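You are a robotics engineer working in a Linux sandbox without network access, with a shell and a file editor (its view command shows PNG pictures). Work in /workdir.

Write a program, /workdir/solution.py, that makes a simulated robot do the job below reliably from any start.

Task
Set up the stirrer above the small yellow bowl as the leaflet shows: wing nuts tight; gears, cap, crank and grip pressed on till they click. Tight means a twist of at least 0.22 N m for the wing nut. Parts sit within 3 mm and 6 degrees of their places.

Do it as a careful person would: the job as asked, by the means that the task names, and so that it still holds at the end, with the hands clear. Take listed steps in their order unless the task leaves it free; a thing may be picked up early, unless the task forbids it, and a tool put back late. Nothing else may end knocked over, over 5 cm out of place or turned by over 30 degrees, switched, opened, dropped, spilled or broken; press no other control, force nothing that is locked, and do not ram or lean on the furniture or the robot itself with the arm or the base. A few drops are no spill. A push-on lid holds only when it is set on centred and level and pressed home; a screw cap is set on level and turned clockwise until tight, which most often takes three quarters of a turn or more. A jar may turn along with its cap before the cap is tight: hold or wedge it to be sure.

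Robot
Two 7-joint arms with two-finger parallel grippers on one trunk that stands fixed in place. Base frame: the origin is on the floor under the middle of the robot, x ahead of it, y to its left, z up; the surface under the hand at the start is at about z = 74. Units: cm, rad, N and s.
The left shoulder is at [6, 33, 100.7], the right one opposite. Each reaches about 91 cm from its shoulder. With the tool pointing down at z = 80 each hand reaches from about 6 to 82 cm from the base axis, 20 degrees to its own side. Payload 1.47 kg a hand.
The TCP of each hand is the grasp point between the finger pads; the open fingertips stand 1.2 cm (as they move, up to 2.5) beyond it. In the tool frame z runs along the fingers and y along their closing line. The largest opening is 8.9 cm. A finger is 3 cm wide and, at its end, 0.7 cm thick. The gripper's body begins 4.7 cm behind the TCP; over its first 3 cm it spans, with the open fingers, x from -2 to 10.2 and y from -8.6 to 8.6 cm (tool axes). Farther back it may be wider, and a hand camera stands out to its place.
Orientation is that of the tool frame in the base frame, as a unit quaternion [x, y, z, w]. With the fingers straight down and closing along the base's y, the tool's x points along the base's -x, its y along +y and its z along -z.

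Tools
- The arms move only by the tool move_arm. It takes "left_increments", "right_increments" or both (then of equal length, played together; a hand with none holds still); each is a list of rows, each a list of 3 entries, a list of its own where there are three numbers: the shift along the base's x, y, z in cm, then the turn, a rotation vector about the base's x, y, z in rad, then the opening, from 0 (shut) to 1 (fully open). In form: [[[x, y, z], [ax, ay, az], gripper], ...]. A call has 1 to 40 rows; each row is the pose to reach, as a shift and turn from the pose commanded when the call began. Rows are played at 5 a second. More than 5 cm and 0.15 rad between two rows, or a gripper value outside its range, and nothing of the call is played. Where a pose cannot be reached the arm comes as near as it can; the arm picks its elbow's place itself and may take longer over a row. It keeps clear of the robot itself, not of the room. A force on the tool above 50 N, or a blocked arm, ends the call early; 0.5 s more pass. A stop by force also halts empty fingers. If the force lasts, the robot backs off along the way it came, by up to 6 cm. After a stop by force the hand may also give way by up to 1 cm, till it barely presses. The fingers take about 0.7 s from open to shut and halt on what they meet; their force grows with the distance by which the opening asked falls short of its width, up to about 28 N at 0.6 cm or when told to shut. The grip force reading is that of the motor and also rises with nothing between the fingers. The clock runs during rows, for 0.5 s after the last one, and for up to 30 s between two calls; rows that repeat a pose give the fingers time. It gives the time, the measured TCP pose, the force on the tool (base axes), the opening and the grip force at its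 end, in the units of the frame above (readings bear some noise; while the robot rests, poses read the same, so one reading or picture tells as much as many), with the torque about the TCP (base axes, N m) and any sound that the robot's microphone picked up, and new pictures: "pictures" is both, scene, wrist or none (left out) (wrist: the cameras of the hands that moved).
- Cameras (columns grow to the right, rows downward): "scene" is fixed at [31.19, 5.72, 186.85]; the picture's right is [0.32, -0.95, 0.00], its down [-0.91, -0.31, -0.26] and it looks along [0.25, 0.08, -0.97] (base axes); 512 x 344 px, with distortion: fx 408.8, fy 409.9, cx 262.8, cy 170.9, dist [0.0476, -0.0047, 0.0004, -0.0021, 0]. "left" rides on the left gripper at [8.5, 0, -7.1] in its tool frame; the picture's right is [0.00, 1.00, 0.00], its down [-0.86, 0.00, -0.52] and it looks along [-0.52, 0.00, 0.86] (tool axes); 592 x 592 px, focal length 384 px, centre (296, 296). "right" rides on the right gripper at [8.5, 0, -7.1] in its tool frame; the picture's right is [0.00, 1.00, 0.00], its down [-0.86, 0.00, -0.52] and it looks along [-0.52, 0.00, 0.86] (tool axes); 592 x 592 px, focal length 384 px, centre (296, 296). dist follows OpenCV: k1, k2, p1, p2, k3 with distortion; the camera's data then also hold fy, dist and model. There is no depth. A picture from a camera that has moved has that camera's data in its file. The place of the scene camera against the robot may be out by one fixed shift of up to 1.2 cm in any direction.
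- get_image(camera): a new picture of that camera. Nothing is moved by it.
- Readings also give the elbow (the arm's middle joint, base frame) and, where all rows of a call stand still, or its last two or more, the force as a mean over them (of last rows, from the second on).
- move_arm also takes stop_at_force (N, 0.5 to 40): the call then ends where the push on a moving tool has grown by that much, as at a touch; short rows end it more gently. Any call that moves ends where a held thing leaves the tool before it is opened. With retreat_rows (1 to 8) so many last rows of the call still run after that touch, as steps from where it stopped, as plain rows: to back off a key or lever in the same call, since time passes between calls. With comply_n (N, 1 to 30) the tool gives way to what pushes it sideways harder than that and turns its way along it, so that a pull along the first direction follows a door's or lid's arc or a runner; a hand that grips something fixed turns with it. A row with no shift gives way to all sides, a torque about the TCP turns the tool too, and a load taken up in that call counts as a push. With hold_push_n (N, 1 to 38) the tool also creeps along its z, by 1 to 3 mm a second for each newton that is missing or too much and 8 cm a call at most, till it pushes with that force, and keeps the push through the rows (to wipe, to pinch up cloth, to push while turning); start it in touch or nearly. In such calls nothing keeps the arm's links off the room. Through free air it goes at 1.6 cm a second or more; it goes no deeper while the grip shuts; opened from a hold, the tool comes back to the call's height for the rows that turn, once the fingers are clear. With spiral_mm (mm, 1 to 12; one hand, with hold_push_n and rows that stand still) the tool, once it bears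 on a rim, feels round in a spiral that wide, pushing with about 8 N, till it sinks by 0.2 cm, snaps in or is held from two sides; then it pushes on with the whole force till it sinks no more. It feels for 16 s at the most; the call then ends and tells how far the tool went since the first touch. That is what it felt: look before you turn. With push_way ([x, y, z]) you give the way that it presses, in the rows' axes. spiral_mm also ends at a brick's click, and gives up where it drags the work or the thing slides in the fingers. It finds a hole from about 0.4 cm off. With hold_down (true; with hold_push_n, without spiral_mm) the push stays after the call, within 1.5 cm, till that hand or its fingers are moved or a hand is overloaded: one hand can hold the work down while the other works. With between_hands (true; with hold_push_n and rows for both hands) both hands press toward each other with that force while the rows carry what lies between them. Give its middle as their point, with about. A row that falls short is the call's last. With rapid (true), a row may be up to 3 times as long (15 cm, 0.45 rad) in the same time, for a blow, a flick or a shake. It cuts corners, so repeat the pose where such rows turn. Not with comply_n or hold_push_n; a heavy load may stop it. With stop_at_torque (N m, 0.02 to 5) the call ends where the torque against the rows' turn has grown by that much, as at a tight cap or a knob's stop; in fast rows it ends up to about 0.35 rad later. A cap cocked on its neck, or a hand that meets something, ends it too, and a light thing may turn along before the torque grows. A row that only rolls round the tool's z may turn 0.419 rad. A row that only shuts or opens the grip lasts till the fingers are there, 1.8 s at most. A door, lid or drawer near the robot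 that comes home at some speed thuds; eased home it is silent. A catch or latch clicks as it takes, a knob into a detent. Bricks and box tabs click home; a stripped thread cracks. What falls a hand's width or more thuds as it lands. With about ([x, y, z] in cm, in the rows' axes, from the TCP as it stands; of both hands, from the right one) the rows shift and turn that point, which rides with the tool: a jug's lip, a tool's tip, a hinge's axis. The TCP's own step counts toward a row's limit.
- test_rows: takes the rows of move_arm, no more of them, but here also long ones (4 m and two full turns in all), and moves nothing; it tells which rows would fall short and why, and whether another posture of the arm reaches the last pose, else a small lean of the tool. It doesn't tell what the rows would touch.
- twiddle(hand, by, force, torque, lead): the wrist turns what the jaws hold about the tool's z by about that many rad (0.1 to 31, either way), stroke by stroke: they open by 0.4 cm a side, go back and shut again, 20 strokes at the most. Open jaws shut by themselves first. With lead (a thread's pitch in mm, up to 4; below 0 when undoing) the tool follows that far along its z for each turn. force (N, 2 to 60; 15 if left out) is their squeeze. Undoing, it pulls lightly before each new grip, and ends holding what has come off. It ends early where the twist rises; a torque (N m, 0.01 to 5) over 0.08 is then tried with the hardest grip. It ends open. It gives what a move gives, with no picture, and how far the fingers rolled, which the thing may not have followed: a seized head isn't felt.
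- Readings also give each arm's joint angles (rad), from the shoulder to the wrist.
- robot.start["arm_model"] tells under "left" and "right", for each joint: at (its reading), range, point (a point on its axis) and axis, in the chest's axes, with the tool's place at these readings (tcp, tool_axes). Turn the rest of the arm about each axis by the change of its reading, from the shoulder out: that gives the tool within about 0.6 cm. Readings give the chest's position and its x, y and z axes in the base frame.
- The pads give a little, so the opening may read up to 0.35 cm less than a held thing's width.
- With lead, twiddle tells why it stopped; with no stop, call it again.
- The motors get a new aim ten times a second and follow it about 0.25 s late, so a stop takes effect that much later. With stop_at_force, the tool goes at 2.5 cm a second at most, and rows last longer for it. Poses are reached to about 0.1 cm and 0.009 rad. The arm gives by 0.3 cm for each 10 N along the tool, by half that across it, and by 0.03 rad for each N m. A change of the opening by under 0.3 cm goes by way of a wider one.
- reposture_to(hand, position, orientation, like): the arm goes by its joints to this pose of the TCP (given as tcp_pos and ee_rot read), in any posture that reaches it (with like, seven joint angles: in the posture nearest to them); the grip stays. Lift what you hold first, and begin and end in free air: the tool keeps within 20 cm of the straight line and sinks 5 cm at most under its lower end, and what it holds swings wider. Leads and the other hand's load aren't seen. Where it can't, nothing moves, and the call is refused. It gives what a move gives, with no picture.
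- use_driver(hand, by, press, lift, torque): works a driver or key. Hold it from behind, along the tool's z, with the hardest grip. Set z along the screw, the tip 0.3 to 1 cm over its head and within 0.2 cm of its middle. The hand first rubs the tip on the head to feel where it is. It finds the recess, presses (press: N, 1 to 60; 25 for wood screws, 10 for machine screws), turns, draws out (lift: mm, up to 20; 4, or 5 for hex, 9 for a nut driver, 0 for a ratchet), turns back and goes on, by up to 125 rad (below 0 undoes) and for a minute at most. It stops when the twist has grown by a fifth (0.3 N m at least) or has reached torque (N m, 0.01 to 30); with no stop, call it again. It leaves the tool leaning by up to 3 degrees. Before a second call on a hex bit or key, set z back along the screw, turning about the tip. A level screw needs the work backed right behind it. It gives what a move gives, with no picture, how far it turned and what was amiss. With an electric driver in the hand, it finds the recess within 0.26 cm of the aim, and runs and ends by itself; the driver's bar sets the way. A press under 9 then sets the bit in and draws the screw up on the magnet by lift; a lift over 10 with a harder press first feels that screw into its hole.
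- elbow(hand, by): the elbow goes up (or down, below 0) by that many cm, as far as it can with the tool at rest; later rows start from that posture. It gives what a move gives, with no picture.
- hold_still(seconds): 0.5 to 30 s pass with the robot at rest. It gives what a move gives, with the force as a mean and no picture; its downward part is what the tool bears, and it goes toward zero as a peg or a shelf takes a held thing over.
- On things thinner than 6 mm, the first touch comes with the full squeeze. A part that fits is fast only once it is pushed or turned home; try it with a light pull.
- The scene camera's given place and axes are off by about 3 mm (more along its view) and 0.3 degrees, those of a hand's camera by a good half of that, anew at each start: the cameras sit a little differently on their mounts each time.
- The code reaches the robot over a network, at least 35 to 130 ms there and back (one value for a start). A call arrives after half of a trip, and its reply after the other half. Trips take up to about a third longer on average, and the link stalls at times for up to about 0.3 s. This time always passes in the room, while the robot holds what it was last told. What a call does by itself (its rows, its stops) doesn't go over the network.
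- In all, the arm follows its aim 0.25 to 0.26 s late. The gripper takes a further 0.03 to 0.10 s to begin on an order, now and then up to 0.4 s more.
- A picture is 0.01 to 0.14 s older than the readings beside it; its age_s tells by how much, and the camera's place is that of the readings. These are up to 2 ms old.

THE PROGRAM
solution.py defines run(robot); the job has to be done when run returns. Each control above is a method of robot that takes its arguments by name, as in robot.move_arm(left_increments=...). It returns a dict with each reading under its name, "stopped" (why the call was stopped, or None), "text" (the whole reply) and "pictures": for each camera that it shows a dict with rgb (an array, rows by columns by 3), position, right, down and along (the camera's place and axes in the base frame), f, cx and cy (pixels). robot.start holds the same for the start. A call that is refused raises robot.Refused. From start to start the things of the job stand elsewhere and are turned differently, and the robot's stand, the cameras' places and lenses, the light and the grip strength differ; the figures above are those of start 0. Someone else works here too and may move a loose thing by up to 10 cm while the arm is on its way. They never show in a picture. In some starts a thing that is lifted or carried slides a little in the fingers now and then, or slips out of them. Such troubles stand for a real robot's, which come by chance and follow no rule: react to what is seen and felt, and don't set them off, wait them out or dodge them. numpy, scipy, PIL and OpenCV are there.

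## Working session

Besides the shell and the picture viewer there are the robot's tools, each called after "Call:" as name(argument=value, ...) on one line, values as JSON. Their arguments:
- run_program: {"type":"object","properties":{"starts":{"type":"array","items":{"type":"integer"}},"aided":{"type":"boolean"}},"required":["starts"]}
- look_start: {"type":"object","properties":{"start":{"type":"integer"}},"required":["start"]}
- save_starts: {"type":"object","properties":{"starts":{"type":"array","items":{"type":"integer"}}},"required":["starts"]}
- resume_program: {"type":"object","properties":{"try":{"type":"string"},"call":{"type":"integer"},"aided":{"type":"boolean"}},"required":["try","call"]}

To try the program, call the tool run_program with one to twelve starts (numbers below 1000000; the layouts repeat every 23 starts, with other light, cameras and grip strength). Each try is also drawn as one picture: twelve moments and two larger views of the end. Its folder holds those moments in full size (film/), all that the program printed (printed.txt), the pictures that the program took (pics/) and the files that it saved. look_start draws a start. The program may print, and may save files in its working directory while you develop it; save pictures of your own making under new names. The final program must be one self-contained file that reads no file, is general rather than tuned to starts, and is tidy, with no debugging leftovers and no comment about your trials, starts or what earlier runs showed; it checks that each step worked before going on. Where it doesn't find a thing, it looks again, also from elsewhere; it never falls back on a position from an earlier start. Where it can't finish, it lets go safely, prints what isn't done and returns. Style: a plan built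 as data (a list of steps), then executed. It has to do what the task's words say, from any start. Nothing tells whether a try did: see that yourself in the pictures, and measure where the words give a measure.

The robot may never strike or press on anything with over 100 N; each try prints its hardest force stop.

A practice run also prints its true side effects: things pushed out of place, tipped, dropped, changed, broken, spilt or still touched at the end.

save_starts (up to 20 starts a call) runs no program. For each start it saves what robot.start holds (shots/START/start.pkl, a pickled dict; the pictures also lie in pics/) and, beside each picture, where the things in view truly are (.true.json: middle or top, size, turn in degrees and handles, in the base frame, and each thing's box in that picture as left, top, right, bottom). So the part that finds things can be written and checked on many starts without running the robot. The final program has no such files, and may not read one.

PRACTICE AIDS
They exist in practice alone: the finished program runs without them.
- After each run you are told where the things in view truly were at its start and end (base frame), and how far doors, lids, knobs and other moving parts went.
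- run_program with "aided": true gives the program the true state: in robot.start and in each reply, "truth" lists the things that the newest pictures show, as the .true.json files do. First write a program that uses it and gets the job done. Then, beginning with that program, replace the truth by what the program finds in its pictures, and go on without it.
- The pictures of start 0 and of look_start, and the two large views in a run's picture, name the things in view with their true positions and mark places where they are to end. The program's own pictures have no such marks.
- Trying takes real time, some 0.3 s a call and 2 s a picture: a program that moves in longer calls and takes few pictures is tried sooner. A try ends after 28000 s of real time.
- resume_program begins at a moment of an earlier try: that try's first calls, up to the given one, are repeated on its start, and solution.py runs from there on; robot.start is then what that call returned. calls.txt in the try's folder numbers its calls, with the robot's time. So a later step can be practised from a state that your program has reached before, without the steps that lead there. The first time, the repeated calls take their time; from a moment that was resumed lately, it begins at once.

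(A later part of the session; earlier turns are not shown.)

```bash
cd /workdir; cat src/30_sight.py
```

```text
# ---------------------------------------------------------------- sight

def edge_field(rgb):
    """The directions of a picture's edges, as vectors at twice their angle; a clear edge has length 1."""
    logs = np.log(rgb + 20)
    gx, gy = (cv2.Sobel(logs, -1, *order) / 8 for order in ((1, 0), (0, 1)))
    tensor = np.dstack([(gx * gx - gy * gy).sum(-1), 2 * (gx * gy).sum(-1)])
    return tensor / (np.linalg.norm(tensor, axis=-1, keepdims=True) + 0.008)


class View:
    """One picture of a hand's camera."""

    def __init__(self, picture, arm):
        self.arm, self.width = arm, round(arm.width, 1)
        self.rgb = np.asarray(picture["rgb"], np.float32)
        self.focal, self.middle = picture["f"], np.array([picture["cx"], picture["cy"]]) - 0.5
        axes = Rotation.from_matrix(np.array([picture[k] for k in ("right", "down", "along")]).T)
        self.given = frame(picture["position"] - arm.camera_offset, axes.as_matrix())
        self.tool = self.given @ inverse(MOUNT)

    @property
    def pose(self):
        return self.given @ self.arm.camera_error

    def project(self, points):
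        local = apply(inverse(self.pose), points)
        return local[..., :2] / np.maximum(local[..., 2:], 0.5) * self.focal + self.middle

    def on_level(self, pixels, height):
        """Where the rays through some pixels meet a level plane."""
        flat = (np.asarray(pixels, float) - self.middle) / self.focal
        rays = np.concatenate([flat, np.ones_like(flat[..., :1])], -1) @ self.pose[:3, :3].T
        return self.pose[:3, 3] + rays * (height - self.pose[2, 3]) / np.minimum(rays[..., 2:], -1e-3)

    def sample(self, image, pixels):
        pixels = np.asarray(pixels, np.float32)
        return cv2.remap(image, pixels[..., 0], pixels[..., 1], cv2.INTER_LINEAR, borderMode=cv2.BORDER_REPLICATE)

    def hulls(self, pose, solids):
        return [cv2.convexHull((16 * self.project(apply(pose, solid.points))).astype(np.int32)) for solid in solids]

    def cover(self, pose, solids, grow=0):
        """The pixels that some solids cover."""
        mask = np.zeros(self.rgb.shape[:2], np.uint8)
        for hull in self.hulls(pose, solids):
            cv2.fillConvexPoly(mask, hull, 1, shift=4)
        return cv2.dilate(mask, np.ones((2 * grow + 1,) * 2, np.uint8))

    def unblocked(self):
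        """The pixels that the hand leaves free."""
        mask = 1 - self.cover(self.tool, finger_solids(self.width), 5)
        mask[-22:] = 0
        return mask

    def tones(self):
        """The logarithms of red against green, of blue against green, and of green."""
        logs = np.log(cv2.GaussianBlur(self.rgb, (0, 0), 0.7) + 4)
        return np.dstack([logs[..., 0] - logs[..., 1], logs[..., 2] - logs[..., 1], logs[..., 1]])

    def colours(self):
        """Masks of the colours, judged against the table's wood."""
        wood = (np.abs(self.tones[..., :2] - self.arm.tint) < (0.12, 0.15)).all(-1) & (self.tones[..., 2] > 3.8)
        red, blue, light = np.moveaxis(self.tones, -1, 0)
        tint = np.median(self.tones[wood, :2], 0) if wood.mean() > 0.15 else self.arm.tint
        red, blue = red - tint[0], blue - tint[1]
        light = light - (np.median(light[wood]) if wood.mean() > 0.03 else np.log(self.rgb.mean()))
        masks = {"black": (red < 0.02) & (red > -0.3) & ((light < -0.3) & (blue > 0.15) | (light < -0.75)),
                 "grey": (red < -0.07) & (red > -0.3) & (blue > 0.11) & (light > -0.6),
                 "white": (red < -0.05) & (red > -0.3) & (blue > 0.07) & (light > -0.25),
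                 "blue": (red < -0.3) & (blue > 0.45),
                 "orange": (red > 0.2) & (blue < -0.07) & (light > -1.2) & (blue < 0.3 - 0.6 * red),
                 "red": (red > 0.36) & (blue > -0.15),
                 "wood": (np.abs(red) < 0.1) & (np.abs(blue) < 0.11) & (light > -0.6)}
        return {name: mask.astype(np.uint8) & self.unblocked for name, mask in masks.items()}

    def glitter(self):
        """How strong the fine contrast is, as on thin bright metal, from 0 to 1."""
        light = np.log(self.rgb.mean(-1) + 20)
        detail = np.abs(cv2.GaussianBlur(light, (0, 0), 0.8) - cv2.medianBlur(cv2.medianBlur(light, 5), 5))
        return np.clip(cv2.GaussianBlur(detail, (0, 0), 2) / 0.08, 0, 1) * self.unblocked

    def edges(self):
        return cv2.GaussianBlur(edge_field(self.rgb) * self.unblocked[..., None], (0, 0), 1.5)

    def shows(self, points, others=(), margin=0.12):
        """Which points lie in the picture and behind neither the fingers nor other things."""
        pixels = self.project(points)
        seen = ((pixels > 6) & (pixels < np.array(self.rgb.shape[1::-1]) - 7)).all(-1)
        blockers = [(self.tool, finger_solids(self.width))]
        if len(others) and seen.any():
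            eye, middle = self.pose[:3, 3], points.mean(0)
            aside = np.linalg.norm(np.cross([other.heart - eye for other in others], unit(middle - eye)), axis=1)
            aside -= np.linalg.norm(points - middle, axis=1).max() + margin
            blockers += [(other.pose, other.shape.solids + other.shape.wires)
                         for other, distance in zip(others, aside) if distance < other.shape.radius]
        for pose, solids in blockers:
            back = inverse(pose)
            eye, local = apply(back, self.pose[:3, 3]), apply(back, points)
            for solid in solids:
                seen &= ~solid.hides(eye, local, margin)
        return seen


def outline(thing, view, others=()):
    """Points along the visible edges of a thing, and the outward directions there in the picture."""
    eye = apply(inverse(thing.pose), view.pose[:3, 3])
    loops = [(solid.points, solid) for solid in thing.shape.solids]
    loops += [(rim, None) for rim in thing.shape.rims if unit(eye - rim[0])[2] * (1 if rim[0, 2] else -1) > 0.25]
    points, normals = [], []
    for loop, own in loops:
        pixels = view.project(apply(thing.pose, loop))
        order = cv2.convexHull(pixels.astype(np.float32), returnPoints=False).ravel()
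        order = np.r_[order, order[0]]
        sides = np.diff(pixels[order], axis=0)
        ends = np.r_[0, np.cumsum(np.linalg.norm(sides, axis=1) + 1e-9)]
        along = np.arange(0.5, ends[-1], max(2.5, ends[-1] / 150))
        side = np.searchsorted(ends, along) - 1
        share = ((along - ends[side]) / np.diff(ends)[side])[:, None]
        local = loop[order[side]] * (1 - share) + loop[order[side + 1]] * share
        free = np.ones(len(local), bool)
        if thing.shape.mouth is not None and not own:
            radius, _, height = thing.shape.mouth[0]
            crossing = local + (eye - local) * (height - local[:, 2:]) / (eye[2] - local[:, 2:])
            free = np.linalg.norm(crossing[:, :2], axis=1) < radius
        else:
            for solid in thing.shape.solids + thing.shape.wires:
                if solid is not own:
                    free &= ~solid.hides(eye, local, 0.02 if own else -0.03)
        points.append(local[free])
        normals.append((sides[side, ::-1] * (1, -1) / np.diff(ends)[side, None])[free])
    points, normals = apply(thing.pose, np.vstack(points)), np.vstack(normals)
    seen = view.shows(points, [other for other in others if other is not thing])
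    return points[seen], normals[seen]


def edge_offsets(view, pixels, normals, reach):
    """How far along each normal the clearest edge lies, and how clear it is (0 to 1)."""
    steps = np.arange(-reach - 1, reach + 1.01, 0.5)
    line = pixels[:, None] + normals[:, None] * steps[:, None]
    across = normals[:, None, ::-1] * (0.8, -0.8)
    profile = sum(view.sample(view.rgb, line + k * across) for k in (-1, 0, 1)) / 3
    level = (profile[:, 2:] + profile[:, :-2]).mean(-1) / 2
    strength = np.linalg.norm(profile[:, 2:] - profile[:, :-2], axis=-1) / np.sqrt(level.mean(1, keepdims=True) + 20)
    peaks = (strength[:, 1:-1] >= strength[:, 2:]) & (strength[:, 1:-1] >= strength[:, :-2])
    liking = peaks * strength[:, 1:-1] / (1 + (steps[2:-2] / reach) ** 2)
    rows, best = np.arange(len(pixels)), liking.argmax(1) + 1
    low, top, high = (strength[rows, best + k] for k in (-1, 0, 1))
    offsets = steps[best + 1] + 0.25 * np.clip((high - low) / (2 * top - low - high + 1e-6), -1, 1)
    return offsets, np.clip(top - 0.4, 0, 1.5) / 1.5 * peaks[rows, best - 1]


def finger_outline(view):
    """Points along the straight edges of the wide open fingers, and their normals in the picture."""
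    points, normals = [], []
    for edge, side in itertools.product(FINGER_EDGES, (1, -1)):
        ends = apply(view.tool, edge * (1, side, 1))
        line = np.linspace(*ends, 3 + int(2 * np.linalg.norm(edge[1] - edge[0])))
        points.append(line)
        normals += [unit(np.diff(view.project(ends), axis=0)[0])[::-1] * (1, -1)] * len(line)
    return np.vstack(points), np.array(normals)


def edge_equations(points, normals, view, reach):
    """How far edges are missed, the weights of that, and its slopes by a point's place and the camera's pose."""
    if len(points) < 6:
        return np.zeros(0), np.zeros(0), np.zeros((0, 3)), np.zeros((0, 6))
    offsets, clarity = edge_offsets(view, view.project(points), normals, reach)
    local = apply(inverse(view.pose), points)
    slope = np.c_[normals, -(normals * local[:, :2]).sum(1) / local[:, 2]] * view.focal / local[:, 2:]
    weights = clarity / (1 + (offsets / (0.4 * reach)) ** 2) ** 2
    return offsets, weights, slope @ view.pose[:3, :3].T, -np.c_[slope, np.cross(local, slope)]


def stiffness(spreads, axes=np.eye(3), lever=np.zeros(3)):
    """The weight of a prior on a pose, from its spreads (cm and rad) along and about axes through a point."""
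    local = np.kron(np.eye(2), axes.T) @ np.block([[np.eye(3), np.cross(lever, np.eye(3))], [np.zeros((3, 3)), np.eye(3)]])
    return local.T @ np.diag(1 / np.square(spreads)) @ local


FLAT = stiffness((3, 3, 0.01, 0.002, 0.002, 0.5))
PROPPED = stiffness((3, 3, 0.5, 0.15, 0.15, 0.5))
DRAPED = stiffness((3, 3, 0.05, 0.05, 0.05, 0.5))
SURE = 0.42             # a match that leaves no doubt
CAMERA = stiffness((0.15, 0.15, 0.15, 0.003, 0.003, 0.003))


def fit(things, views, others=(), reaches=(5, 4, 3, 2, 2), priors=None, arms=()):
    """Moves things, and the cameras of the given arms on their mounts, till the edges in the views agree."""
    priors = [FLAT] * len(things) if priors is None else priors
    origins = [thing.pose for thing in things]
    size = 6 * (len(things) + len(arms))
    for reach in reaches:
        matrix, vector = np.zeros((size, size)), np.zeros(size)
        drifts = [difference(thing.pose, origin) for thing, origin in zip(things, origins)]
        drifts += [difference(arm.camera_error, np.eye(4)) for arm in arms]
        for k, (prior, drift) in enumerate(zip(priors + [CAMERA] * len(arms), drifts)):
            matrix[6 * k:6 * k + 6, 6 * k:6 * k + 6], vector[6 * k:6 * k + 6] = prior, -prior @ drift
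        for view in views:
            mount = 6 * (len(things) + arms.index(view.arm)) + np.arange(6) if view.arm in arms else None
            terms = []
            for k, thing in enumerate(things):
                points, normals = outline(thing, view, others)
                offsets, weights, by_place, by_camera = edge_equations(points, normals, view, reach)
                slopes = np.c_[by_place, np.cross(points[:len(offsets)] - thing.pose[:3, 3], by_place)]
                terms.append((6 * k + np.arange(6), slopes, offsets, weights) if mount is None else
                             (np.r_[6 * k + np.arange(6), mount], np.c_[slopes, by_camera], offsets, weights))
            if mount is not None and view.width > FULL_WIDTH - 0.1:
                offsets, weights, _, by_camera = edge_equations(*finger_outline(view), view, reach)
                terms.append((mount, by_camera, offsets, 0.5 * weights))
            for columns, slopes, offsets, weights in terms:
                matrix[np.ix_(columns, columns)] += slopes.T @ (slopes * weights[:, None])
                vector[columns] += slopes.T @ (weights * offsets)
        steps = np.linalg.solve(matrix, vector).reshape(-1, 6)
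        for thing, step in zip(things, steps):
            thing.pose = moved(thing.pose, step)
        for arm, step in zip(arms, steps[len(things):]):
            arm.camera_error = moved(arm.camera_error, step)


def edge_match(things, views, others=()):
    """The share of the outlines of some things that the views bear out."""
    weights = np.concatenate([[]] + [edge_equations(*outline(thing, view, others), view, 3)[1]
                                     for thing in things for view in views])
    return weights.sum() / (len(weights) + 10)


def moves_about(point, ways, *amounts):
    """All moves made up of some amounts along some ways; a way is a shift and a turn about the point."""
    steps = np.array(list(itertools.product(*amounts))) @ np.array(ways)
    moves = np.tile(np.eye(4), (len(steps), 1, 1))
    moves[:, :3, :3] = Rotation.from_rotvec(steps[:, 3:]).as_matrix()
    moves[:, :3, 3] = steps[:, :3] + point - moves[:, :3, :3] @ point
    return moves


def edge_scores(thing, view, others, moves):
    """How much of a thing's outline lies along a view's edges after each of some small moves, and its pixels then."""
    points, normals = outline(thing, view, others)
    pixels = view.project(points @ np.swapaxes(moves[:, :3, :3], 1, 2) + moves[:, None, :3, 3])
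    if not len(points):
        return np.zeros(len(moves)), pixels
    doubled = np.c_[normals[:, 0] ** 2 - normals[:, 1] ** 2, 2 * normals.prod(1)]
    return (view.sample(view.edges, pixels) * doubled).sum((1, 2)), pixels


def silhouette(thing, view):
    """A window of the picture round a thing's coloured pieces, and the pixels in it that they cover."""
    hulls = view.hulls(thing.pose, thing.shape.solids[:thing.shape.painted])
    pixels, size = np.vstack(hulls)[:, 0] // 16, np.array(view.unblocked.shape[::-1])
    low = np.clip(pixels.min(0) - 8, 0, size - 1)
    high = np.clip(pixels.max(0) + 9, low + 1, size)
    window = np.s_[low[1]:high[1], low[0]:high[0]]
    inside = np.zeros((high - low)[::-1], np.uint8)
    for hull in hulls:
        cv2.fillConvexPoly(inside, (hull - 16 * low).astype(np.int32), 1, shift=4)
    return window, inside & view.unblocked[window]


def colour_match(thing, view):
    """How well a thing's silhouette and its colour's patch cover each other."""
    window, inside = silhouette(thing, view)
    patch = view.colours[thing.shape.colour][window] & cv2.dilate(inside, np.ones((11, 11), np.uint8))
    return np.count_nonzero(inside & patch) / (np.count_nonzero(inside | patch) + 5)


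def likeness(thing, view):
    """A coarse match: the colour, and for a beater the glitter of its wires."""
    merit = colour_match(thing, view)
    if thing.shape.colour and thing.shape.wires:
        line = np.outer(np.r_[-10.5:-2:0.4, 2:4.5:0.4], Z)
        merit *= 0.5 + 0.6 * view.sample(view.glitter, view.project(apply(thing.pose, line))[None]).mean()
    return merit


def settle(thing, views):
    """Shifts and tips a thing that may lie propped up for as long as its coarse match grows."""
    best = sum(likeness(thing, view) for view in views)
    across = np.cross(Z, thing.pose[:3, 2] + 0.1 * thing.pose[:3, 0])
    ways = np.vstack([np.eye(6)[:3], np.r_[0, 0, 0, 0.15 * Z], np.r_[0, 0, 0, 0.15 * unit(across)]])
    for size in (0.6, 0.6, 0.3, 0.3, 0.15):
        for way, sign in itertools.product(ways if len(views) > 1 else ways[[0, 1, 3]], (1, -1)):
            trial = Thing(thing.shape, moved(thing.pose, sign * size * way))
            merit = sum(likeness(trial, view) for view in views)
            if merit > best + 0.002 and apply(trial.pose, thing.shape.points)[:, 2].min() > TABLE - 0.3:
                best, thing.pose = merit, trial.pose


def showing(thing, views, others=()):
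    """The views in which the middle of a thing is not hidden."""
    others = [other for other in others if other is not thing]
    return [view for view in views if view.shows(thing.heart[None], others)[0]]


def match(thing, views, others=()):
    """How sure it is that a thing is where it is thought to be, from 0 to 1."""
    edges = edge_match([thing], views, others)
    if not thing.shape.colour:
        return edges
    patches = sorted(colour_match(thing, view) for view in views)
    trust = 0.25 if thing.shape is NUT else 0.5     # bright metal mirrors what is round it
    return edges ** (1 - trust) * np.mean(patches[len(patches) // 3:]) ** trust if patches else 0.0


def resting(shape, rest, yaw, xy=(0, 0), level=TABLE):
    """The pose of a thing that lies in one of its ways, with its middle over a point."""
    pose = turn(Z * yaw) @ turn(Y * rest[0]) @ turn(X * rest[1])
    pose[:2, 3] = xy - apply(pose, shape.heart)[:2]
    pose[2, 3] = level - apply(pose, shape.points)[:, 2].min()
    return pose


def find_large(shape, views, middle, span, others=(), yaws=None):
    """Finds a large thing within a span about a point by the level edges on its first solid."""
    scale, top = 3, shape.solids[0].points[:, 2].max()
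    half = int(np.abs(shape.solids[0].points[:, :2]).max() * 1.45 * scale)
    xs, ys = (c + np.arange(-s * scale - half, s * scale + half + 1) / scale for c, s in zip(middle, span))
    grid = np.stack([*np.meshgrid(xs, ys), np.full((len(ys), len(xs)), TABLE + top)], -1)
    edges, count = 0, 0.5
    for view in views:
        pixels = view.project(grid)
        free = np.pad(view.unblocked[2:-2, 2:-2], 2)
        for other in others:
            free &= 1 - view.cover(other.pose, other.shape.solids + other.shape.wires, 3)
        seen = view.sample(free, pixels)[..., None]
        edges = edges + seen * edge_field(view.sample(cv2.GaussianBlur(view.rgb, (0, 0), 1), pixels))
        count = count + seen
    edges = cv2.GaussianBlur((edges / count).astype(np.float32), (0, 0), 0.8)
    points, normals = [], []
    for loop in [shape.solids[0].points] + [rim for rim in shape.rims if abs(rim[0, 2] - top) < 0.6]:
        loop = cv2.convexHull(loop[:, :2].astype(np.float32))[:, 0]
        for a, b in zip(loop, np.roll(loop, -1, 0)):
            line = np.linspace(a, b, int(np.linalg.norm(b - a) * scale) + 1, endpoint=False)
            points += list(line)
            normals += [math.atan2(*(b - a)[::-1]) + QUARTER] * len(line)
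    found = []
    for yaw in np.arange(0, shape.period + 0.01, 0.04) if yaws is None else yaws:
        column, row = (np.array(points) @ turn(Z * yaw)[:2, :2].T * scale + half).round().astype(int).T
        template = np.zeros((2 * half + 1, 2 * half + 1, 2), np.float32)
        template[row, column] = np.c_[np.cos(2 * (np.array(normals) + yaw)), np.sin(2 * (np.array(normals) + yaw))]
        _, best, _, (column, row) = cv2.minMaxLoc(cv2.matchTemplate(edges, template, cv2.TM_CCORR))
        found.append((best, xs[column + half], ys[row + half], yaw))
    _, x, y, yaw = max(found)
    thing = Thing(shape, shift(x, y, TABLE) @ turn(Z * yaw))
    fit([thing], views, others, (8, 6, 4, 3, 2))
    return thing


def yaws_for(shape, rest):
    """The turns about the plumb line that have to be tried for a thing that lies in one of its ways."""
    period = shape.period if not any(np.sin(rest).round(2)) else 2 * np.pi
    return np.arange(0, period + 0.01, min(0.6 / shape.radius + 0.03, 0.3))


def among(spots, point, margin):
    """Whether a point lies over one of some spots."""
    return np.abs(spots - point)[:, :2].max(1).min() < margin


def patch_guesses(shapes, view, others, spots):
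    """Things on the table that would explain the patches of their colour in a view, each with its merit."""
    mask = view.colours[shapes[0].colour].copy()
    if shapes[0].colour in ("grey", "white"):
        for other in others:
            if other.shape in (BASE, BRIDGE, LEAFLET):
                mask &= 1 - view.cover(other.pose, other.shape.solids, 2)
    mask = cv2.morphologyEx(mask, cv2.MORPH_CLOSE, np.ones((3, 3), np.uint8))
    if shapes[0] is not NUT:
        mask = cv2.morphologyEx(mask, cv2.MORPH_OPEN, np.ones((5, 5), np.uint8))
    _, _, stats, centres = cv2.connectedComponentsWithStats(mask)
    for area, centre in zip(stats[1:, cv2.CC_STAT_AREA], centres[1:]):
        spot = view.on_level(centre, TABLE + 1)
        size = area * (np.linalg.norm(spot - view.pose[:3, 3]) / view.focal) ** 2
        if not 0.6 < size < 45 or not among(spots, spot, 1.5):
            continue
        for shape in shapes:
            for rest in shape.rests:
                things = [centred(Thing(shape, resting(shape, rest, yaw)), view, centre) for yaw in yaws_for(shape, rest)]
                merit, thing = max(((likeness(thing, view), thing) for thing in things), key=lambda guess: guess[0])
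                if merit > (0.2 if shape is NUT else 0.4):
                    yield merit, thing


def coloured_spots(shape, rest, views, others, spots):
    """Spots over which the views show the colour of a thing that may lie there: the likeliest, well apart."""
    hearts = spots + Z * (Thing(shape, resting(shape, rest, 0)).heart[2] - TABLE)
    shares, counts = np.zeros(len(spots)), np.full(len(spots), 0.3)
    patches = [view.sample(cv2.GaussianBlur(1.0 * view.colours[shape.colour], (0, 0), 3.5),
                           np.resize(view.project(hearts), (len(spots) // 100 + 1, 100, 2))).ravel()[:len(spots)]
               for view in views]
    some = np.flatnonzero(np.max(patches, axis=0) > 0.3)
    for view, patch in zip(views, patches):
        seen = some[view.shows(hearts[some], others)]
        shares[seen], counts[seen] = shares[seen] + patch[seen], counts[seen] + 1
    votes = shares / counts
    while votes.max() > (0.22 if shape is NUT else 0.4):
        spot = spots[votes.argmax()]
        votes[np.abs(spots - spot).max(1) < 1.2] = 0
        yield spot


def edge_guesses(shape, views, others, spots):
    """Things that would explain the edges round the spots with their colour, each with its merit."""
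    span = np.linspace(-1, 1, 11)
    moves = moves_about(np.zeros(3), np.eye(6)[:2], span, span)
    for rest in shape.rests:
        guesses = []
        for spot in itertools.islice(coloured_spots(shape, rest, views, others, spots), 150):
            things = [Thing(shape, resting(shape, rest, yaw, spot[:2], spot[2])) for yaw in yaws_for(shape, rest)]
            near = sorted(showing(things[0], views, others), key=lambda view: np.linalg.norm(view.pose[:3, 3] - spot))
            scores = np.zeros((len(things), len(moves)))
            for row, thing in zip(scores, things):
                sums, pixels = zip(*[edge_scores(thing, view, (), moves) for view in near[:3]]) if near else ((), ())
                row += sum(sums) / (sum(some.shape[1] for some in pixels) + 20)
            k, move = np.unravel_index(scores.argmax(), scores.shape)
            guesses.append((scores.max(), Thing(shape, moves[move] @ things[k].pose)))
        yield from sorted(guesses, key=lambda guess: -guess[0])[:8]


def centred(thing, view, pixel):
    """Shifts a thing on its level till the middle of its silhouette falls on a pixel."""
    height = thing.heart[2]
    spot = view.on_level(pixel, height)
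    thing.pose = frame(spot - thing.heart) @ thing.pose
    (rows, columns), inside = silhouette(thing, view)
    if inside.any():
        middle = np.mean(np.nonzero(inside), axis=1)[::-1] + (columns.start, rows.start)
        thing.pose = frame(spot - view.on_level(middle, height)) @ thing.pose
    return thing


def reversed_thing(thing):
    """The thing turned end for end about its middle."""
    return Thing(thing.shape, frame(thing.heart) @ turn(Z * np.pi) @ frame(-thing.heart) @ thing.pose)


def judged(thing, views, others, prior=FLAT):
    """Fits a thing to the views that show it, and notes how well they agree."""
    views = showing(thing, views, others)
    fit([thing], views, others, (7, 5, 3, 2), [prior])
    thing.merit = match(thing, views, others) * len(views) / (len(views) + 0.2)
    return thing


def refined(guesses, views, others):
    """Fits of the best guesses, as they lie flat and, if they are long and that is poor, as they may lean."""
    tried = []
    for _, guess in sorted(guesses, key=lambda guess: -guess[0]):
        shape, axis, seen = guess.shape, guess.pose[:3, 2], showing(guess, views, others)
        if sum(other.shape is shape and np.linalg.norm(guess.heart - other.heart) < 0.8 and axis @ other.pose[:3, 2] > 0.95
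               for other in tried) >= 2:
            continue
        tried.append(guess)
        flat = judged(Thing(shape, guess.pose), seen, others)
        yield flat
        if shape is CLAMP or abs(axis[2]) < 0.5 and shape in (CAP, GRIP):
            yield judged(reversed_thing(guess), seen, others)
        if len(seen) > 1 and flat.merit < SURE and shape in (RED, WHITE, CRANK, PILLAR):
            leaning = Thing(shape, guess.pose)
            settle(leaning, seen)
            judged(leaning, seen, others, PROPPED).merit -= 0.1 if leaning.cloud[:, 2].min() > TABLE - 0.3 else 1
            yield leaning


def draped(thing, others):
    """The thing as it would lie on the low things under it."""
    ground = np.vstack([(0, 0, TABLE)] + [other.cloud for other in others])
    ground, cloud = ground[ground[:, 2] < TABLE + 2.5], thing.cloud
    gaps, nearest = cKDTree(ground[:, :2]).query(cloud[:, :2], 12)
    sunk = np.where(gaps < 0.4, ground[nearest, 2], TABLE).max(1) - cloud[:, 2]
    middle, slopes = cloud.mean(0), corners(*[np.linspace(-0.5, 0.5, 41)] * 2, (0,))
    lifts = (sunk - slopes @ (cloud - middle).T).max(1) + 0.1 * np.linalg.norm(slopes, axis=1)
    change = frame(middle + Z * lifts.min()) @ turn(np.cross(slopes[lifts.argmin()], Z)) @ frame(-middle)
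    return Thing(thing.shape, change @ thing.pose)


def chosen(candidates, wanted, others, least):
    """The best of some candidates that stay clear of each other, as far as they are wanted."""
    found, taken, missing = [], [thing for thing in others if thing.shape in LOOSE], list(wanted)
    for thing in sorted(candidates, key=lambda thing: -thing.merit):
        if thing.merit > least and not any(overlap(thing, other) for other in taken):
            taken.append(thing)
            if thing.shape in missing:
                missing.remove(thing.shape)
                found.append(thing)
    return found, missing


def find_small(wanted, views, others, spots):
    """Finds as many things of each shape as the wanted list names, as far as the views show them on some spots."""
    candidates = []
    for colour in {shape.colour for shape in wanted}:
        shapes = [shape for shape in LOOSE if shape.colour == colour]
        candidates += refined([guess for view in views for guess in patch_guesses(shapes, view, others, spots)], views, others)
    sure, missing = chosen([thing for thing in candidates if among(spots, thing.heart, 0.3)], wanted, others, SURE)
    for shape in set(missing):
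        candidates += refined(edge_guesses(shape, views, others + sure, spots), views, others)
    candidates = [thing for thing in candidates if among(spots, thing.heart, 0.8)]
    for _ in range(2):
        found = chosen(candidates, wanted, others, 0.3)[0]
        for thing in found:
            rest = others + [other for other in found if other is not thing]
            lifted = draped(thing, rest)
            if lifted.cloud[:, 2].mean() > thing.cloud[:, 2].mean() + 0.2:
                best = max(judged(thing, views, rest), judged(lifted, views, rest, DRAPED), key=lambda seen: seen.merit)
                thing.pose, thing.merit = best.pose, best.merit
    return found


def overlap(one, other):
    """Whether the middle of either thing lies within the other."""
    return any(solid.distance(apply(inverse(a.pose), b.heart)) < 0.4
               for a, b in ((one, other), (other, one)) for solid in a.shape.solids + a.shape.wires)
```

```bash
cd /workdir; ls runs | tail -12; cat dev/lg.sh dev/tl.sh dev/sum.sh dev/x_trace.py dev/x_1.py dev/x_force.py dev/build.sh; grep -n "!!" runs/028_start125/log.txt | head -40
```

```text
025_start92
025_start94
025_start96
025_start99
028_start115
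028_start119
028_start122
028_start123
028_start125
028_start128
028_start137
028_start94
#!/bin/bash
# lg.sh run from to [grep -v pattern]
awk -v a=$2 -v b=$3 '$1>=a && $1<=b' /workdir/runs/$1/log.txt | grep -vE "${4:-^$}" | grep -vE '~ row [0-9]+ : force \| $' | sed -E 's/ +/ /g; s/-0\.0+([] ])/0\1/g; s/([[ ])0\.0+([] ])/\10\2/g; s/([[ ])0\.0+([] ])/\10\2/g; s/([[ -])0\.([0-9])/\1.\2/g; s/the readings are.*//; s/stopped \(.*//; s/direct=//; s/ j7.*//; s/^ //' | { [ -n "$TQ" ] && cat || sed -E 's/ T\[[^]]*\]//'; } | cut -c1-130
#!/bin/bash
# tl.sh run : truth of base, bowl and clamps in time
grep -E "T (rim clamp|stirrer base|small folding)|== cp(0[0-9]|10)" /workdir/runs/$1/log.txt | sed -E 's/T rim clamp/C/; s/T stirrer base/base/; s/T small folding bowl/BOWL/; s/== cp.. call [0-9]+/|/; s/ +/ /g; s/\.0 / /g; s/, / /g; s/(left|right) //' | tr '\n' ';'; echo
#!/bin/bash
# sum.sh batch : troubles and the number of sinks for each step
for r in /workdir/runs/$1_*; do echo "== $(basename $r): $(awk '/== cp/{if(n!="")printf "%s ",n; n=0} / sunk /{n++} END{print n}' $r/log.txt)"; grep -E '!!|RAWX|50 N|thud' $r/log.txt | sed -E 's/ +/ /g; s/the //g' | cut -c1-90 | awk '{k=$0; sub(/^ ?[0-9]+ /,"",k); if(k!=p) printf "%s;", $0; p=k} END{if(NR)print ""}'; done
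import pickle,time,re,traceback,os
LOG=open('log.txt','w',buffering=1); SHOTS=[]; STATE={'clock':0,'step':'','calls':0}
ALL={s.name:s for s in (BASE,RACK,STRIP,LEAFLET,BOWL,BRIDGE,POST)+LOOSE}
def f(v,n=2): return '['+' '.join(f'{x:.{n}f}' for x in np.ravel(v))+']'
def dd(a,b):
    d=difference(a,b); return f(d[:3])+f(np.degrees(d[3:]),1)
def log(*a): print(f"{STATE['clock']:5.0f}",*a,file=LOG)
class Counted:
    def __init__(s,r): s._r=r; s.start=r.start; s.Refused=r.Refused
    def __getattr__(s,n):
        def call(**k):
            STATE['calls']+=1; return getattr(s._r,n)(**k)
        return call
_note=Arm.note
def note(self,reply):
    _note(self,reply); STATE['clock']=reply['clock']
    STATE.setdefault('keys',set(reply)); new=set(reply)-STATE['keys']
    STATE["keys"]|=new
    extra=[l for l in reply['text'].split('\n') if not re.match(r'(clock|left_|right_|chest|stops so far|stopped in|\w+ joints allow)',l) and l.strip()]
    st=re.sub(r'; the commanded.*|\(\w+ hand\)|stopped in ','',reply['stopped'] or '').replace('the force on the tool changed by as much as was asked','force')
    if reply['stopped'] and 'raw' not in STATE: STATE['raw']=1; log('RAW',reply['stopped'])
    if extra or st: log('      ~',st,'|',' / '.join(extra)[:200])
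Arm.note=note
TRUE={}
def tell(reply):
    now={}
    for t in reply.get('truth') or []:
        if t['name'] in ('stirrer base','small folding bowl','stirrer bridge') or t['centre'][2]>76.5 and 'pillar' not in t['name']:
            key=(t['name'],tuple(t['centre']),t['yaw'],t['tilt'])
            if key not in TRUE: TRUE[key]=1; log('      T',t['name'],t['centre'],t['yaw'],t['tilt'])
_pic=Arm.picture
def pic(self):
    r=self.robot.get_image(camera=self.name); tell(r); return View(r['pictures'][self.name],self)
Arm.picture=pic
_vi=View.__init__
def vi(self,picture,arm):
    _vi(self,picture,arm); self.raw=picture
View.__init__=vi
def trace(self,tag,thing=None,view=None,before=None,pick=None,direct=None):
    route=pick
    if thing is None: return log(tag)
    if tag in('survey','search'):
        k=STATE[tag]=STATE.get(tag,0)+1
        pickle.dump([dict(v.raw,hand=v.arm.name,tag='s',width=v.width,offset=v.arm.camera_offset) for v in thing],open('views.pkl' if tag=='survey' and k==1 else f'{tag}{k}.pkl','wb'))
        pickle.dump({a.name:a.camera_offset for a in self.arms},open('offsets.pkl','wb'))
        return log(tag,len(self.things),[dd(a.camera_error,np.eye(4)) for a in self.arms] if tag=='survey' else '')
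    arm=self.active; s=f'{tag} {thing.shape.name}'
    if route: s+=f' {route.arm.name} direct={direct} hold {thing.shape.holds.index(route.hold)} cost {route.cost:.2f} steep {steepness(route.reach.pose):.2f} open {route.reach.opening:.1f} at {f(thing.pose[:3,3],1)}'
    if before is not None: s+=' d'+dd(thing.pose,before)
    if view:
        v=view; O=[t for t in self.things if np.linalg.norm(t.pose-thing.pose)>0 and not(t.shape in(thing.shape,) or t.shape.tips is thing.shape)]
        s+=f' edge {edge_match([thing],[v],O):.2f}'+(f' col {colour_match(thing,v):.2f}' if thing.shape.colour else '')
        if not hasattr(v,'number'):
            v.number=STATE['n']=STATE.get('n',0)+1; cv2.imwrite(f'v{v.number:03d}.png',v.rgb.astype(np.uint8)[...,::-1])
        s+=f' #{v.number}'
        name=thing.shape.name if thing.shape.name!='tips' else 'tips '+[n for n,x in ALL.items() if x.tips is thing.shape][0]
        SHOTS.append(dict(tag=tag,step=STATE['step'],n=v.number,shape=name,pose=thing.pose,before=before,cam={k:x for k,x in v.raw.items() if k!='rgb'},hand=v.arm.name,err=v.arm.camera_error,width=v.width,tool=arm.pose,tint=v.arm.tint,things=[(t.shape.name,t.pose) for t in self.things]))
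        pickle.dump(SHOTS,open('shots.pkl','wb'))
    elif not route: s+=f' w {arm.width:.2f} F{f(arm.force,1)} T{f(arm.torque)} j7 {arm.joints[6]:.2f}'
    log('  ',s)
Room.trace=trace
class Saver(pickle.Pickler):
    def persistent_id(s,o):
        if isinstance(o,Counted): return ('robot',)
        if isinstance(o,list) and o and isinstance(o[0],Step): return ('plan',)
        if isinstance(o,Shape): return ('shape',o.name)
        if isinstance(o,type) and o.__name__ in('Worker','Arm','Chain','Thing'): return ('class',o.__name__)
def checkpoint(w,k):
    with open(f'cp{k:02d}.pkl','wb') as o: Saver(o).dump((w,STATE['calls']))
    log(f'== cp{k:02d} call',STATE['calls'],STATE['step'])
def restore(path,robot):
    class Loader(pickle.Unpickler):
        def persistent_load(s,p): return robot if p[0]=='robot' else make_plan() if p[0]=='plan' else ALL[p[1]] if p[0]=='shape' else globals()[p[1]]
    w,STATE['calls']=Loader(open(path,'rb')).load()
    for a in w.arms:
        a.chain.roll_sense=np.sign(a.chain.axes[6]@a.chain.tool[:3,2]); a.opening=a.width; a.__dict__.setdefault('shunned',[])
    w.__dict__.setdefault('plan',make_plan()); w.__dict__.setdefault('cleared',[]); w.feet=[Thing(POST, shift(*arm.chain.points[0][:2], TABLE)) for arm in w.arms]
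    return w
Arm.trace=lambda self,d: log('        aim',f(d[:3]),f(np.degrees(d[3:]),1))

_print=print
def print(*a,**k):
    if 'not done' in str(a[0]) or 'set up' in str(a[0]) or len(a)>1: _print(*a,**k)
def layout(robot):
    P={i:pickle.load(open(f'/workdir/dev/pos.pkl','rb'))[i] for i in range(23)}
    return min(P,key=lambda i:np.linalg.norm(np.subtract(P[i],robot.start['left_tcp_pos']+robot.start['right_tcp_pos'])))
_run,_perform=run,Worker.perform
def perform(w,step):
    k=w.plan.index(step); STATE['step']=step.name; checkpoint(w,k)
    return k<LAST and _perform(w,step)
Worker.perform=perform
def run(robot):
    robot=Counted(robot)
    try:
        if not RESUME: return _run(robot)
        w=restore(f'/workdir/runs/{RESUME[0]}/cp{RESUME[1]:02d}.pkl',robot); pickle.dump({a.name:a.camera_offset for a in w.arms},open('offsets.pkl','wb'))
        w.plan[:]=make_plan()
        while (step:=w.next_step()):
            if not w.perform(step): print('not done',step.name); break
        w.withdraw()
    except Exception as e:
        log('!!',traceback.format_exc()[-900:]); _print('CRASH',repr(e))

DROPS={8:{'cap':(-10.5,7.5,4.5,0.9),'grip':(-24,6,12,1.0)},
       7:{'left wing nut':(-28,10,7,1.2),'right wing nut':(-30,8,10,1.0)},
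       0:{'left spacer':(0,1,11,0.0),'right rim clamp':(-28,14,10,1.2)},
       10:{'left gear':(-30,8,11,1.2),'cap':(-30,8,10,1.0),'crank':(-30,6,12,1.2)},
       4:{'left pillar':(-28,4,12,0.8),'left rim clamp':(1,0,10,0.0),'right gear':(-30,0,14,1.0)}}
ASK={13:('bridge','right rim clamp'),22:('right wing nut','left rim clamp')}
_mount,_ask=Worker.mount,Worker.is_askew
def mount(w,arm,step):
    L=STATE.setdefault('L',layout(w.robot)); spec=DROPS.get(L,{}).pop(step.name,None)
    if not spec: return _mount(w,arm,step)
    x,y,z,pitch=spec; part=arm.held; spot=apply(w.base.pose,(x,y,z)); around=w.obstacles(); best=None
    for p in (pitch,pitch*.8,pitch*.5,0):
      for yaw,sg in itertools.product(np.arange(12)*np.pi/6,(1,-1)):
        tool=pointing(yaw,sg*p); tool=frame(spot-Thing(part.shape,tool@inverse(arm.grasp)).heart)@tool
        r=best_reach(arm,[(np.eye(4),[tool,tool@shift(z=-3),raised(tool@shift(z=-3),4)])],openings_for(arm.width),around,around)
        if r and (not best or r.cost<best.cost): best=r
      if best: break
    if not best: log('no drop'); return _mount(w,arm,step)
    w.travel(arm,best.hover,best.joints); arm.glide(best.pose); log('DROP',step.name,f(part.heart,1))
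    w.let_go(arm,best.opening,4); w.forget(part); raise Trouble('dropped on purpose')
def ask(w,step):
    L=STATE.setdefault('L',layout(w.robot)); r=_ask(w,step)
    if ASK.get(L)==(STATE['step'],step.name): ASK.pop(L); log('FORCED'); return True
    return r
Worker.mount,Worker.is_askew=mount,ask
#!/bin/bash
# build.sh [run step [last]] : dev build
cd /workdir; { cat src/*.py; if [ -n "$1" ] && [ "$1" != - ]; then echo "RESUME=('$1',$2)"; else echo "RESUME=None"; fi; echo "LAST=${3:-99}; SHORT=[$SHORT]"; cat dev/x_trace.py dev/x_1.py; } > solution.py
python -m pyflakes solution.py 2>/dev/null | head; python -c "import ast;ast.parse(open('/workdir/solution.py').read())"
345:  916 !! dropped on purpose
348:  930 !! the right arm was stopped: stopped in row 6 (right hand): the force on the tool passed its limit at 61 N (the readings are from after the stop); the commanded pose is now the measured one
351:  938 !! the right arm was stopped: stopped in row 6 (right hand): the force on the tool passed its limit at 72 N (the readings are from after the stop); the commanded pose is now the measured one
354:  946 !! the right arm was stopped: stopped in row 6 (right hand): the force on the tool passed its limit at 60 N (the readings are from after the stop); the commanded pose is now the measured one
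357:  954 !! the right arm was stopped: stopped in row 6 (right hand): the force on the tool passed its limit at 87 N (the readings are from after the stop); the commanded pose is now the measured one
360:  962 !! the right arm was stopped: stopped in row 6 (right hand): the force on the tool passed its limit at 75 N (the readings are from after the stop); the commanded pose is now the measured one
363:  970 !! the right arm was stopped: stopped in row 6 (right hand): the force on the tool passed its limit at 59 N (the readings are from after the stop); the commanded pose is now the measured one
366:  979 !! the right arm was stopped: stopped in row 6 (right hand): the force on the tool passed its limit at 74 N (the readings are from after the stop); the commanded pose is now the measured one
369:  987 !! the right arm was stopped: stopped in row 6 (right hand): the force on the tool passed its limit at 59 N (the readings are from after the stop); the commanded pose is now the measured one
372:  995 !! the right arm was stopped: stopped in row 6 (right hand): the force on the tool passed its limit at 59 N (the readings are from after the stop); the commanded pose is now the measured one
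375: 1003 !! the right arm was stopped: stopped in row 6 (right hand): the force on the tool passed its limit at 66 N (the readings are from after the stop); the commanded pose is now the measured one
378: 1012 !! the right arm was stopped: stopped in row 6 (right hand): the force on the tool passed its limit at 69 N (the readings are from after the stop); the commanded pose is now the measured one
381: 1019 !! the right arm was stopped: stopped in row 6 (right hand): the force on the tool passed its limit at 76 N (the readings are from after the stop); the commanded pose is now the measured one
384: 1027 !! the right arm was stopped: stopped in row 6 (right hand): the force on the tool passed its limit at 58 N (the readings are from after the stop); the commanded pose is now the measured one
387: 1035 !! the right arm was stopped: stopped in row 6 (right hand): the force on the tool passed its limit at 70 N (the readings are from after the stop); the commanded pose is now the measured one
390: 1043 !! the right arm was stopped: stopped in row 6 (right hand): the force on the tool passed its limit at 74 N (the readings are from after the stop); the commanded pose is now the measured one
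```

```bash
cd /workdir; dev/lg.sh 028_start125 900 960; ls runs/028_start125 | head -80 | tr '\n' ' '; cat dev/cp.py; grep -n "" runs/028_start125/calls.txt | tail -22 | cut -c1-260
```

```text
903 DROP cap [43.6 6.2 78.6]
916 search 20 
916 !! dropped on purpose
916 route cap right False hold 0 cost 1.50 steep 1.09 open 3.6 at [35.4 8.5 75.4]
930 ~ row 6 : the force on the tool passed its limit at 61 N (
930 !! the right arm was stopped: stopped in row 6 (right hand): the force on the tool passed its limit at 61 N (
930 route cap right False hold 0 cost 2.11 steep 1.09 open 3.6 at [35.4 8.5 75.4]
938 ~ row 6 : the force on the tool passed its limit at 72 N (
938 !! the right arm was stopped: stopped in row 6 (right hand): the force on the tool passed its limit at 72 N (
938 route cap right False hold 0 cost 2.81 steep 1.09 open 3.6 at [35.4 8.5 75.4]
946 ~ row 6 : the force on the tool passed its limit at 60 N (
946 !! the right arm was stopped: stopped in row 6 (right hand): the force on the tool passed its limit at 60 N (
946 route cap right False hold 0 cost 3.51 steep 1.09 open 3.6 at [35.4 8.5 75.4]
954 ~ row 6 : the force on the tool passed its limit at 87 N (
954 !! the right arm was stopped: stopped in row 6 (right hand): the force on the tool passed its limit at 87 N (
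954 route cap right False hold 0 cost 4.21 steep 1.09 open 3.6 at [35.4 8.5 75.4]
calls.txt cp00.pkl cp01.pkl cp02.pkl cp03.pkl cp04.pkl cp05.pkl cp06.pkl cp07.pkl cp08.pkl cp09.pkl cp10.pkl cp11.pkl cp12.pkl cp13.pkl cp14.pkl film film.png log.txt offsets.pkl pics printed.txt search1.pkl shots.pkl solution.py v001.png v002.png v003.png v004.png v005.png v006.png v007.png v008.png v009.png v010.png v011.png v012.png v013.png v014.png v015.png v016.png v017.png v018.png v019.png v020.png v021.png v022.png v023.png v024.png v025.png v026.png v027.png v028.png v029.png v030.png v031.png v032.png v033.png v034.png v035.png v036.png v037.png v038.png v039.png v040.png v041.png v042.png v043.png v044.png v045.png v046.png v047.png v048.png v049.png v050.png v051.png v052.png v053.png v054.png v055.png exec(open('/workdir/dev/base.py').read())
import time
ALL=dict(SH); ALL[POST.name]=POST
def restore(run,k):
    class Loader(pickle.Unpickler):
        def persistent_load(s,p): return None if p[0]=='robot' else make_plan() if p[0]=='plan' else ALL[p[1]] if p[0]=='shape' else globals()[p[1]]
    w,_=Loader(open(f'/workdir/runs/{run}/cp{k:02d}.pkl','rb')).load(); w.trace=lambda *a,**k:None
    return w
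def show(w):
    for t in w.things: print(' ',t.shape.name,t.heart.round(1),'z',t.pose[:3,2].round(2),'yaw %.0f'%np.degrees(yaw_of(t.pose)),'m %.2f'%t.merit,'on' if t.carrier else '')
506:506 993.2 s reposture_to
507:507 994.9 s move_arm
508:508 1000.2 s move_arm
509:509 1001.1 s reposture_to
510:510 1002.9 s move_arm
511:511 1008.8 s move_arm
512:512 1009.7 s reposture_to
513:513 1011.5 s move_arm
514:514 1016.6 s move_arm
515:515 1017.5 s reposture_to
516:516 1019.4 s move_arm
517:517 1024.4 s move_arm
518:518 1025.4 s reposture_to
519:519 1027.2 s move_arm
520:520 1032.4 s move_arm
521:521 1033.3 s reposture_to
522:522 1035.1 s move_arm
523:523 1040.3 s move_arm
524:524 1041.4 s reposture_to
525:525 1043.2 s move_arm
526:526 1044.8 s move_arm
527:527 1048.3 s reposture_to
```

```bash
cd /workdir; ls runs/028_start125/film runs/028_start125/pics | head -40; cat runs/028_start125/printed.txt | cut -c1-250 | head
```

```text
runs/028_start125/film:
00_0s.png
01_69s.png
02_93s.png
03_134s.png
04_190s.png
05_268s.png
06_331s.png
07_456s.png
08_628s.png
09_817s.png
10_907s.png
11_1048s.png

runs/028_start125/pics:
000_left.json
000_left.png
000_right.json
000_right.png
000_scene.json
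000_scene.png
006_left.json
006_left.png
008_left.json
008_left.png
011_left.json
011_left.png
013_left.json
013_left.png
016_left.json
016_left.png
019_right.json
019_right.png
022_right.json
022_right.png
024_right.json
024_right.png
026_right.json
026_right.png
031_left.json
not done: cap, crank, grip
```

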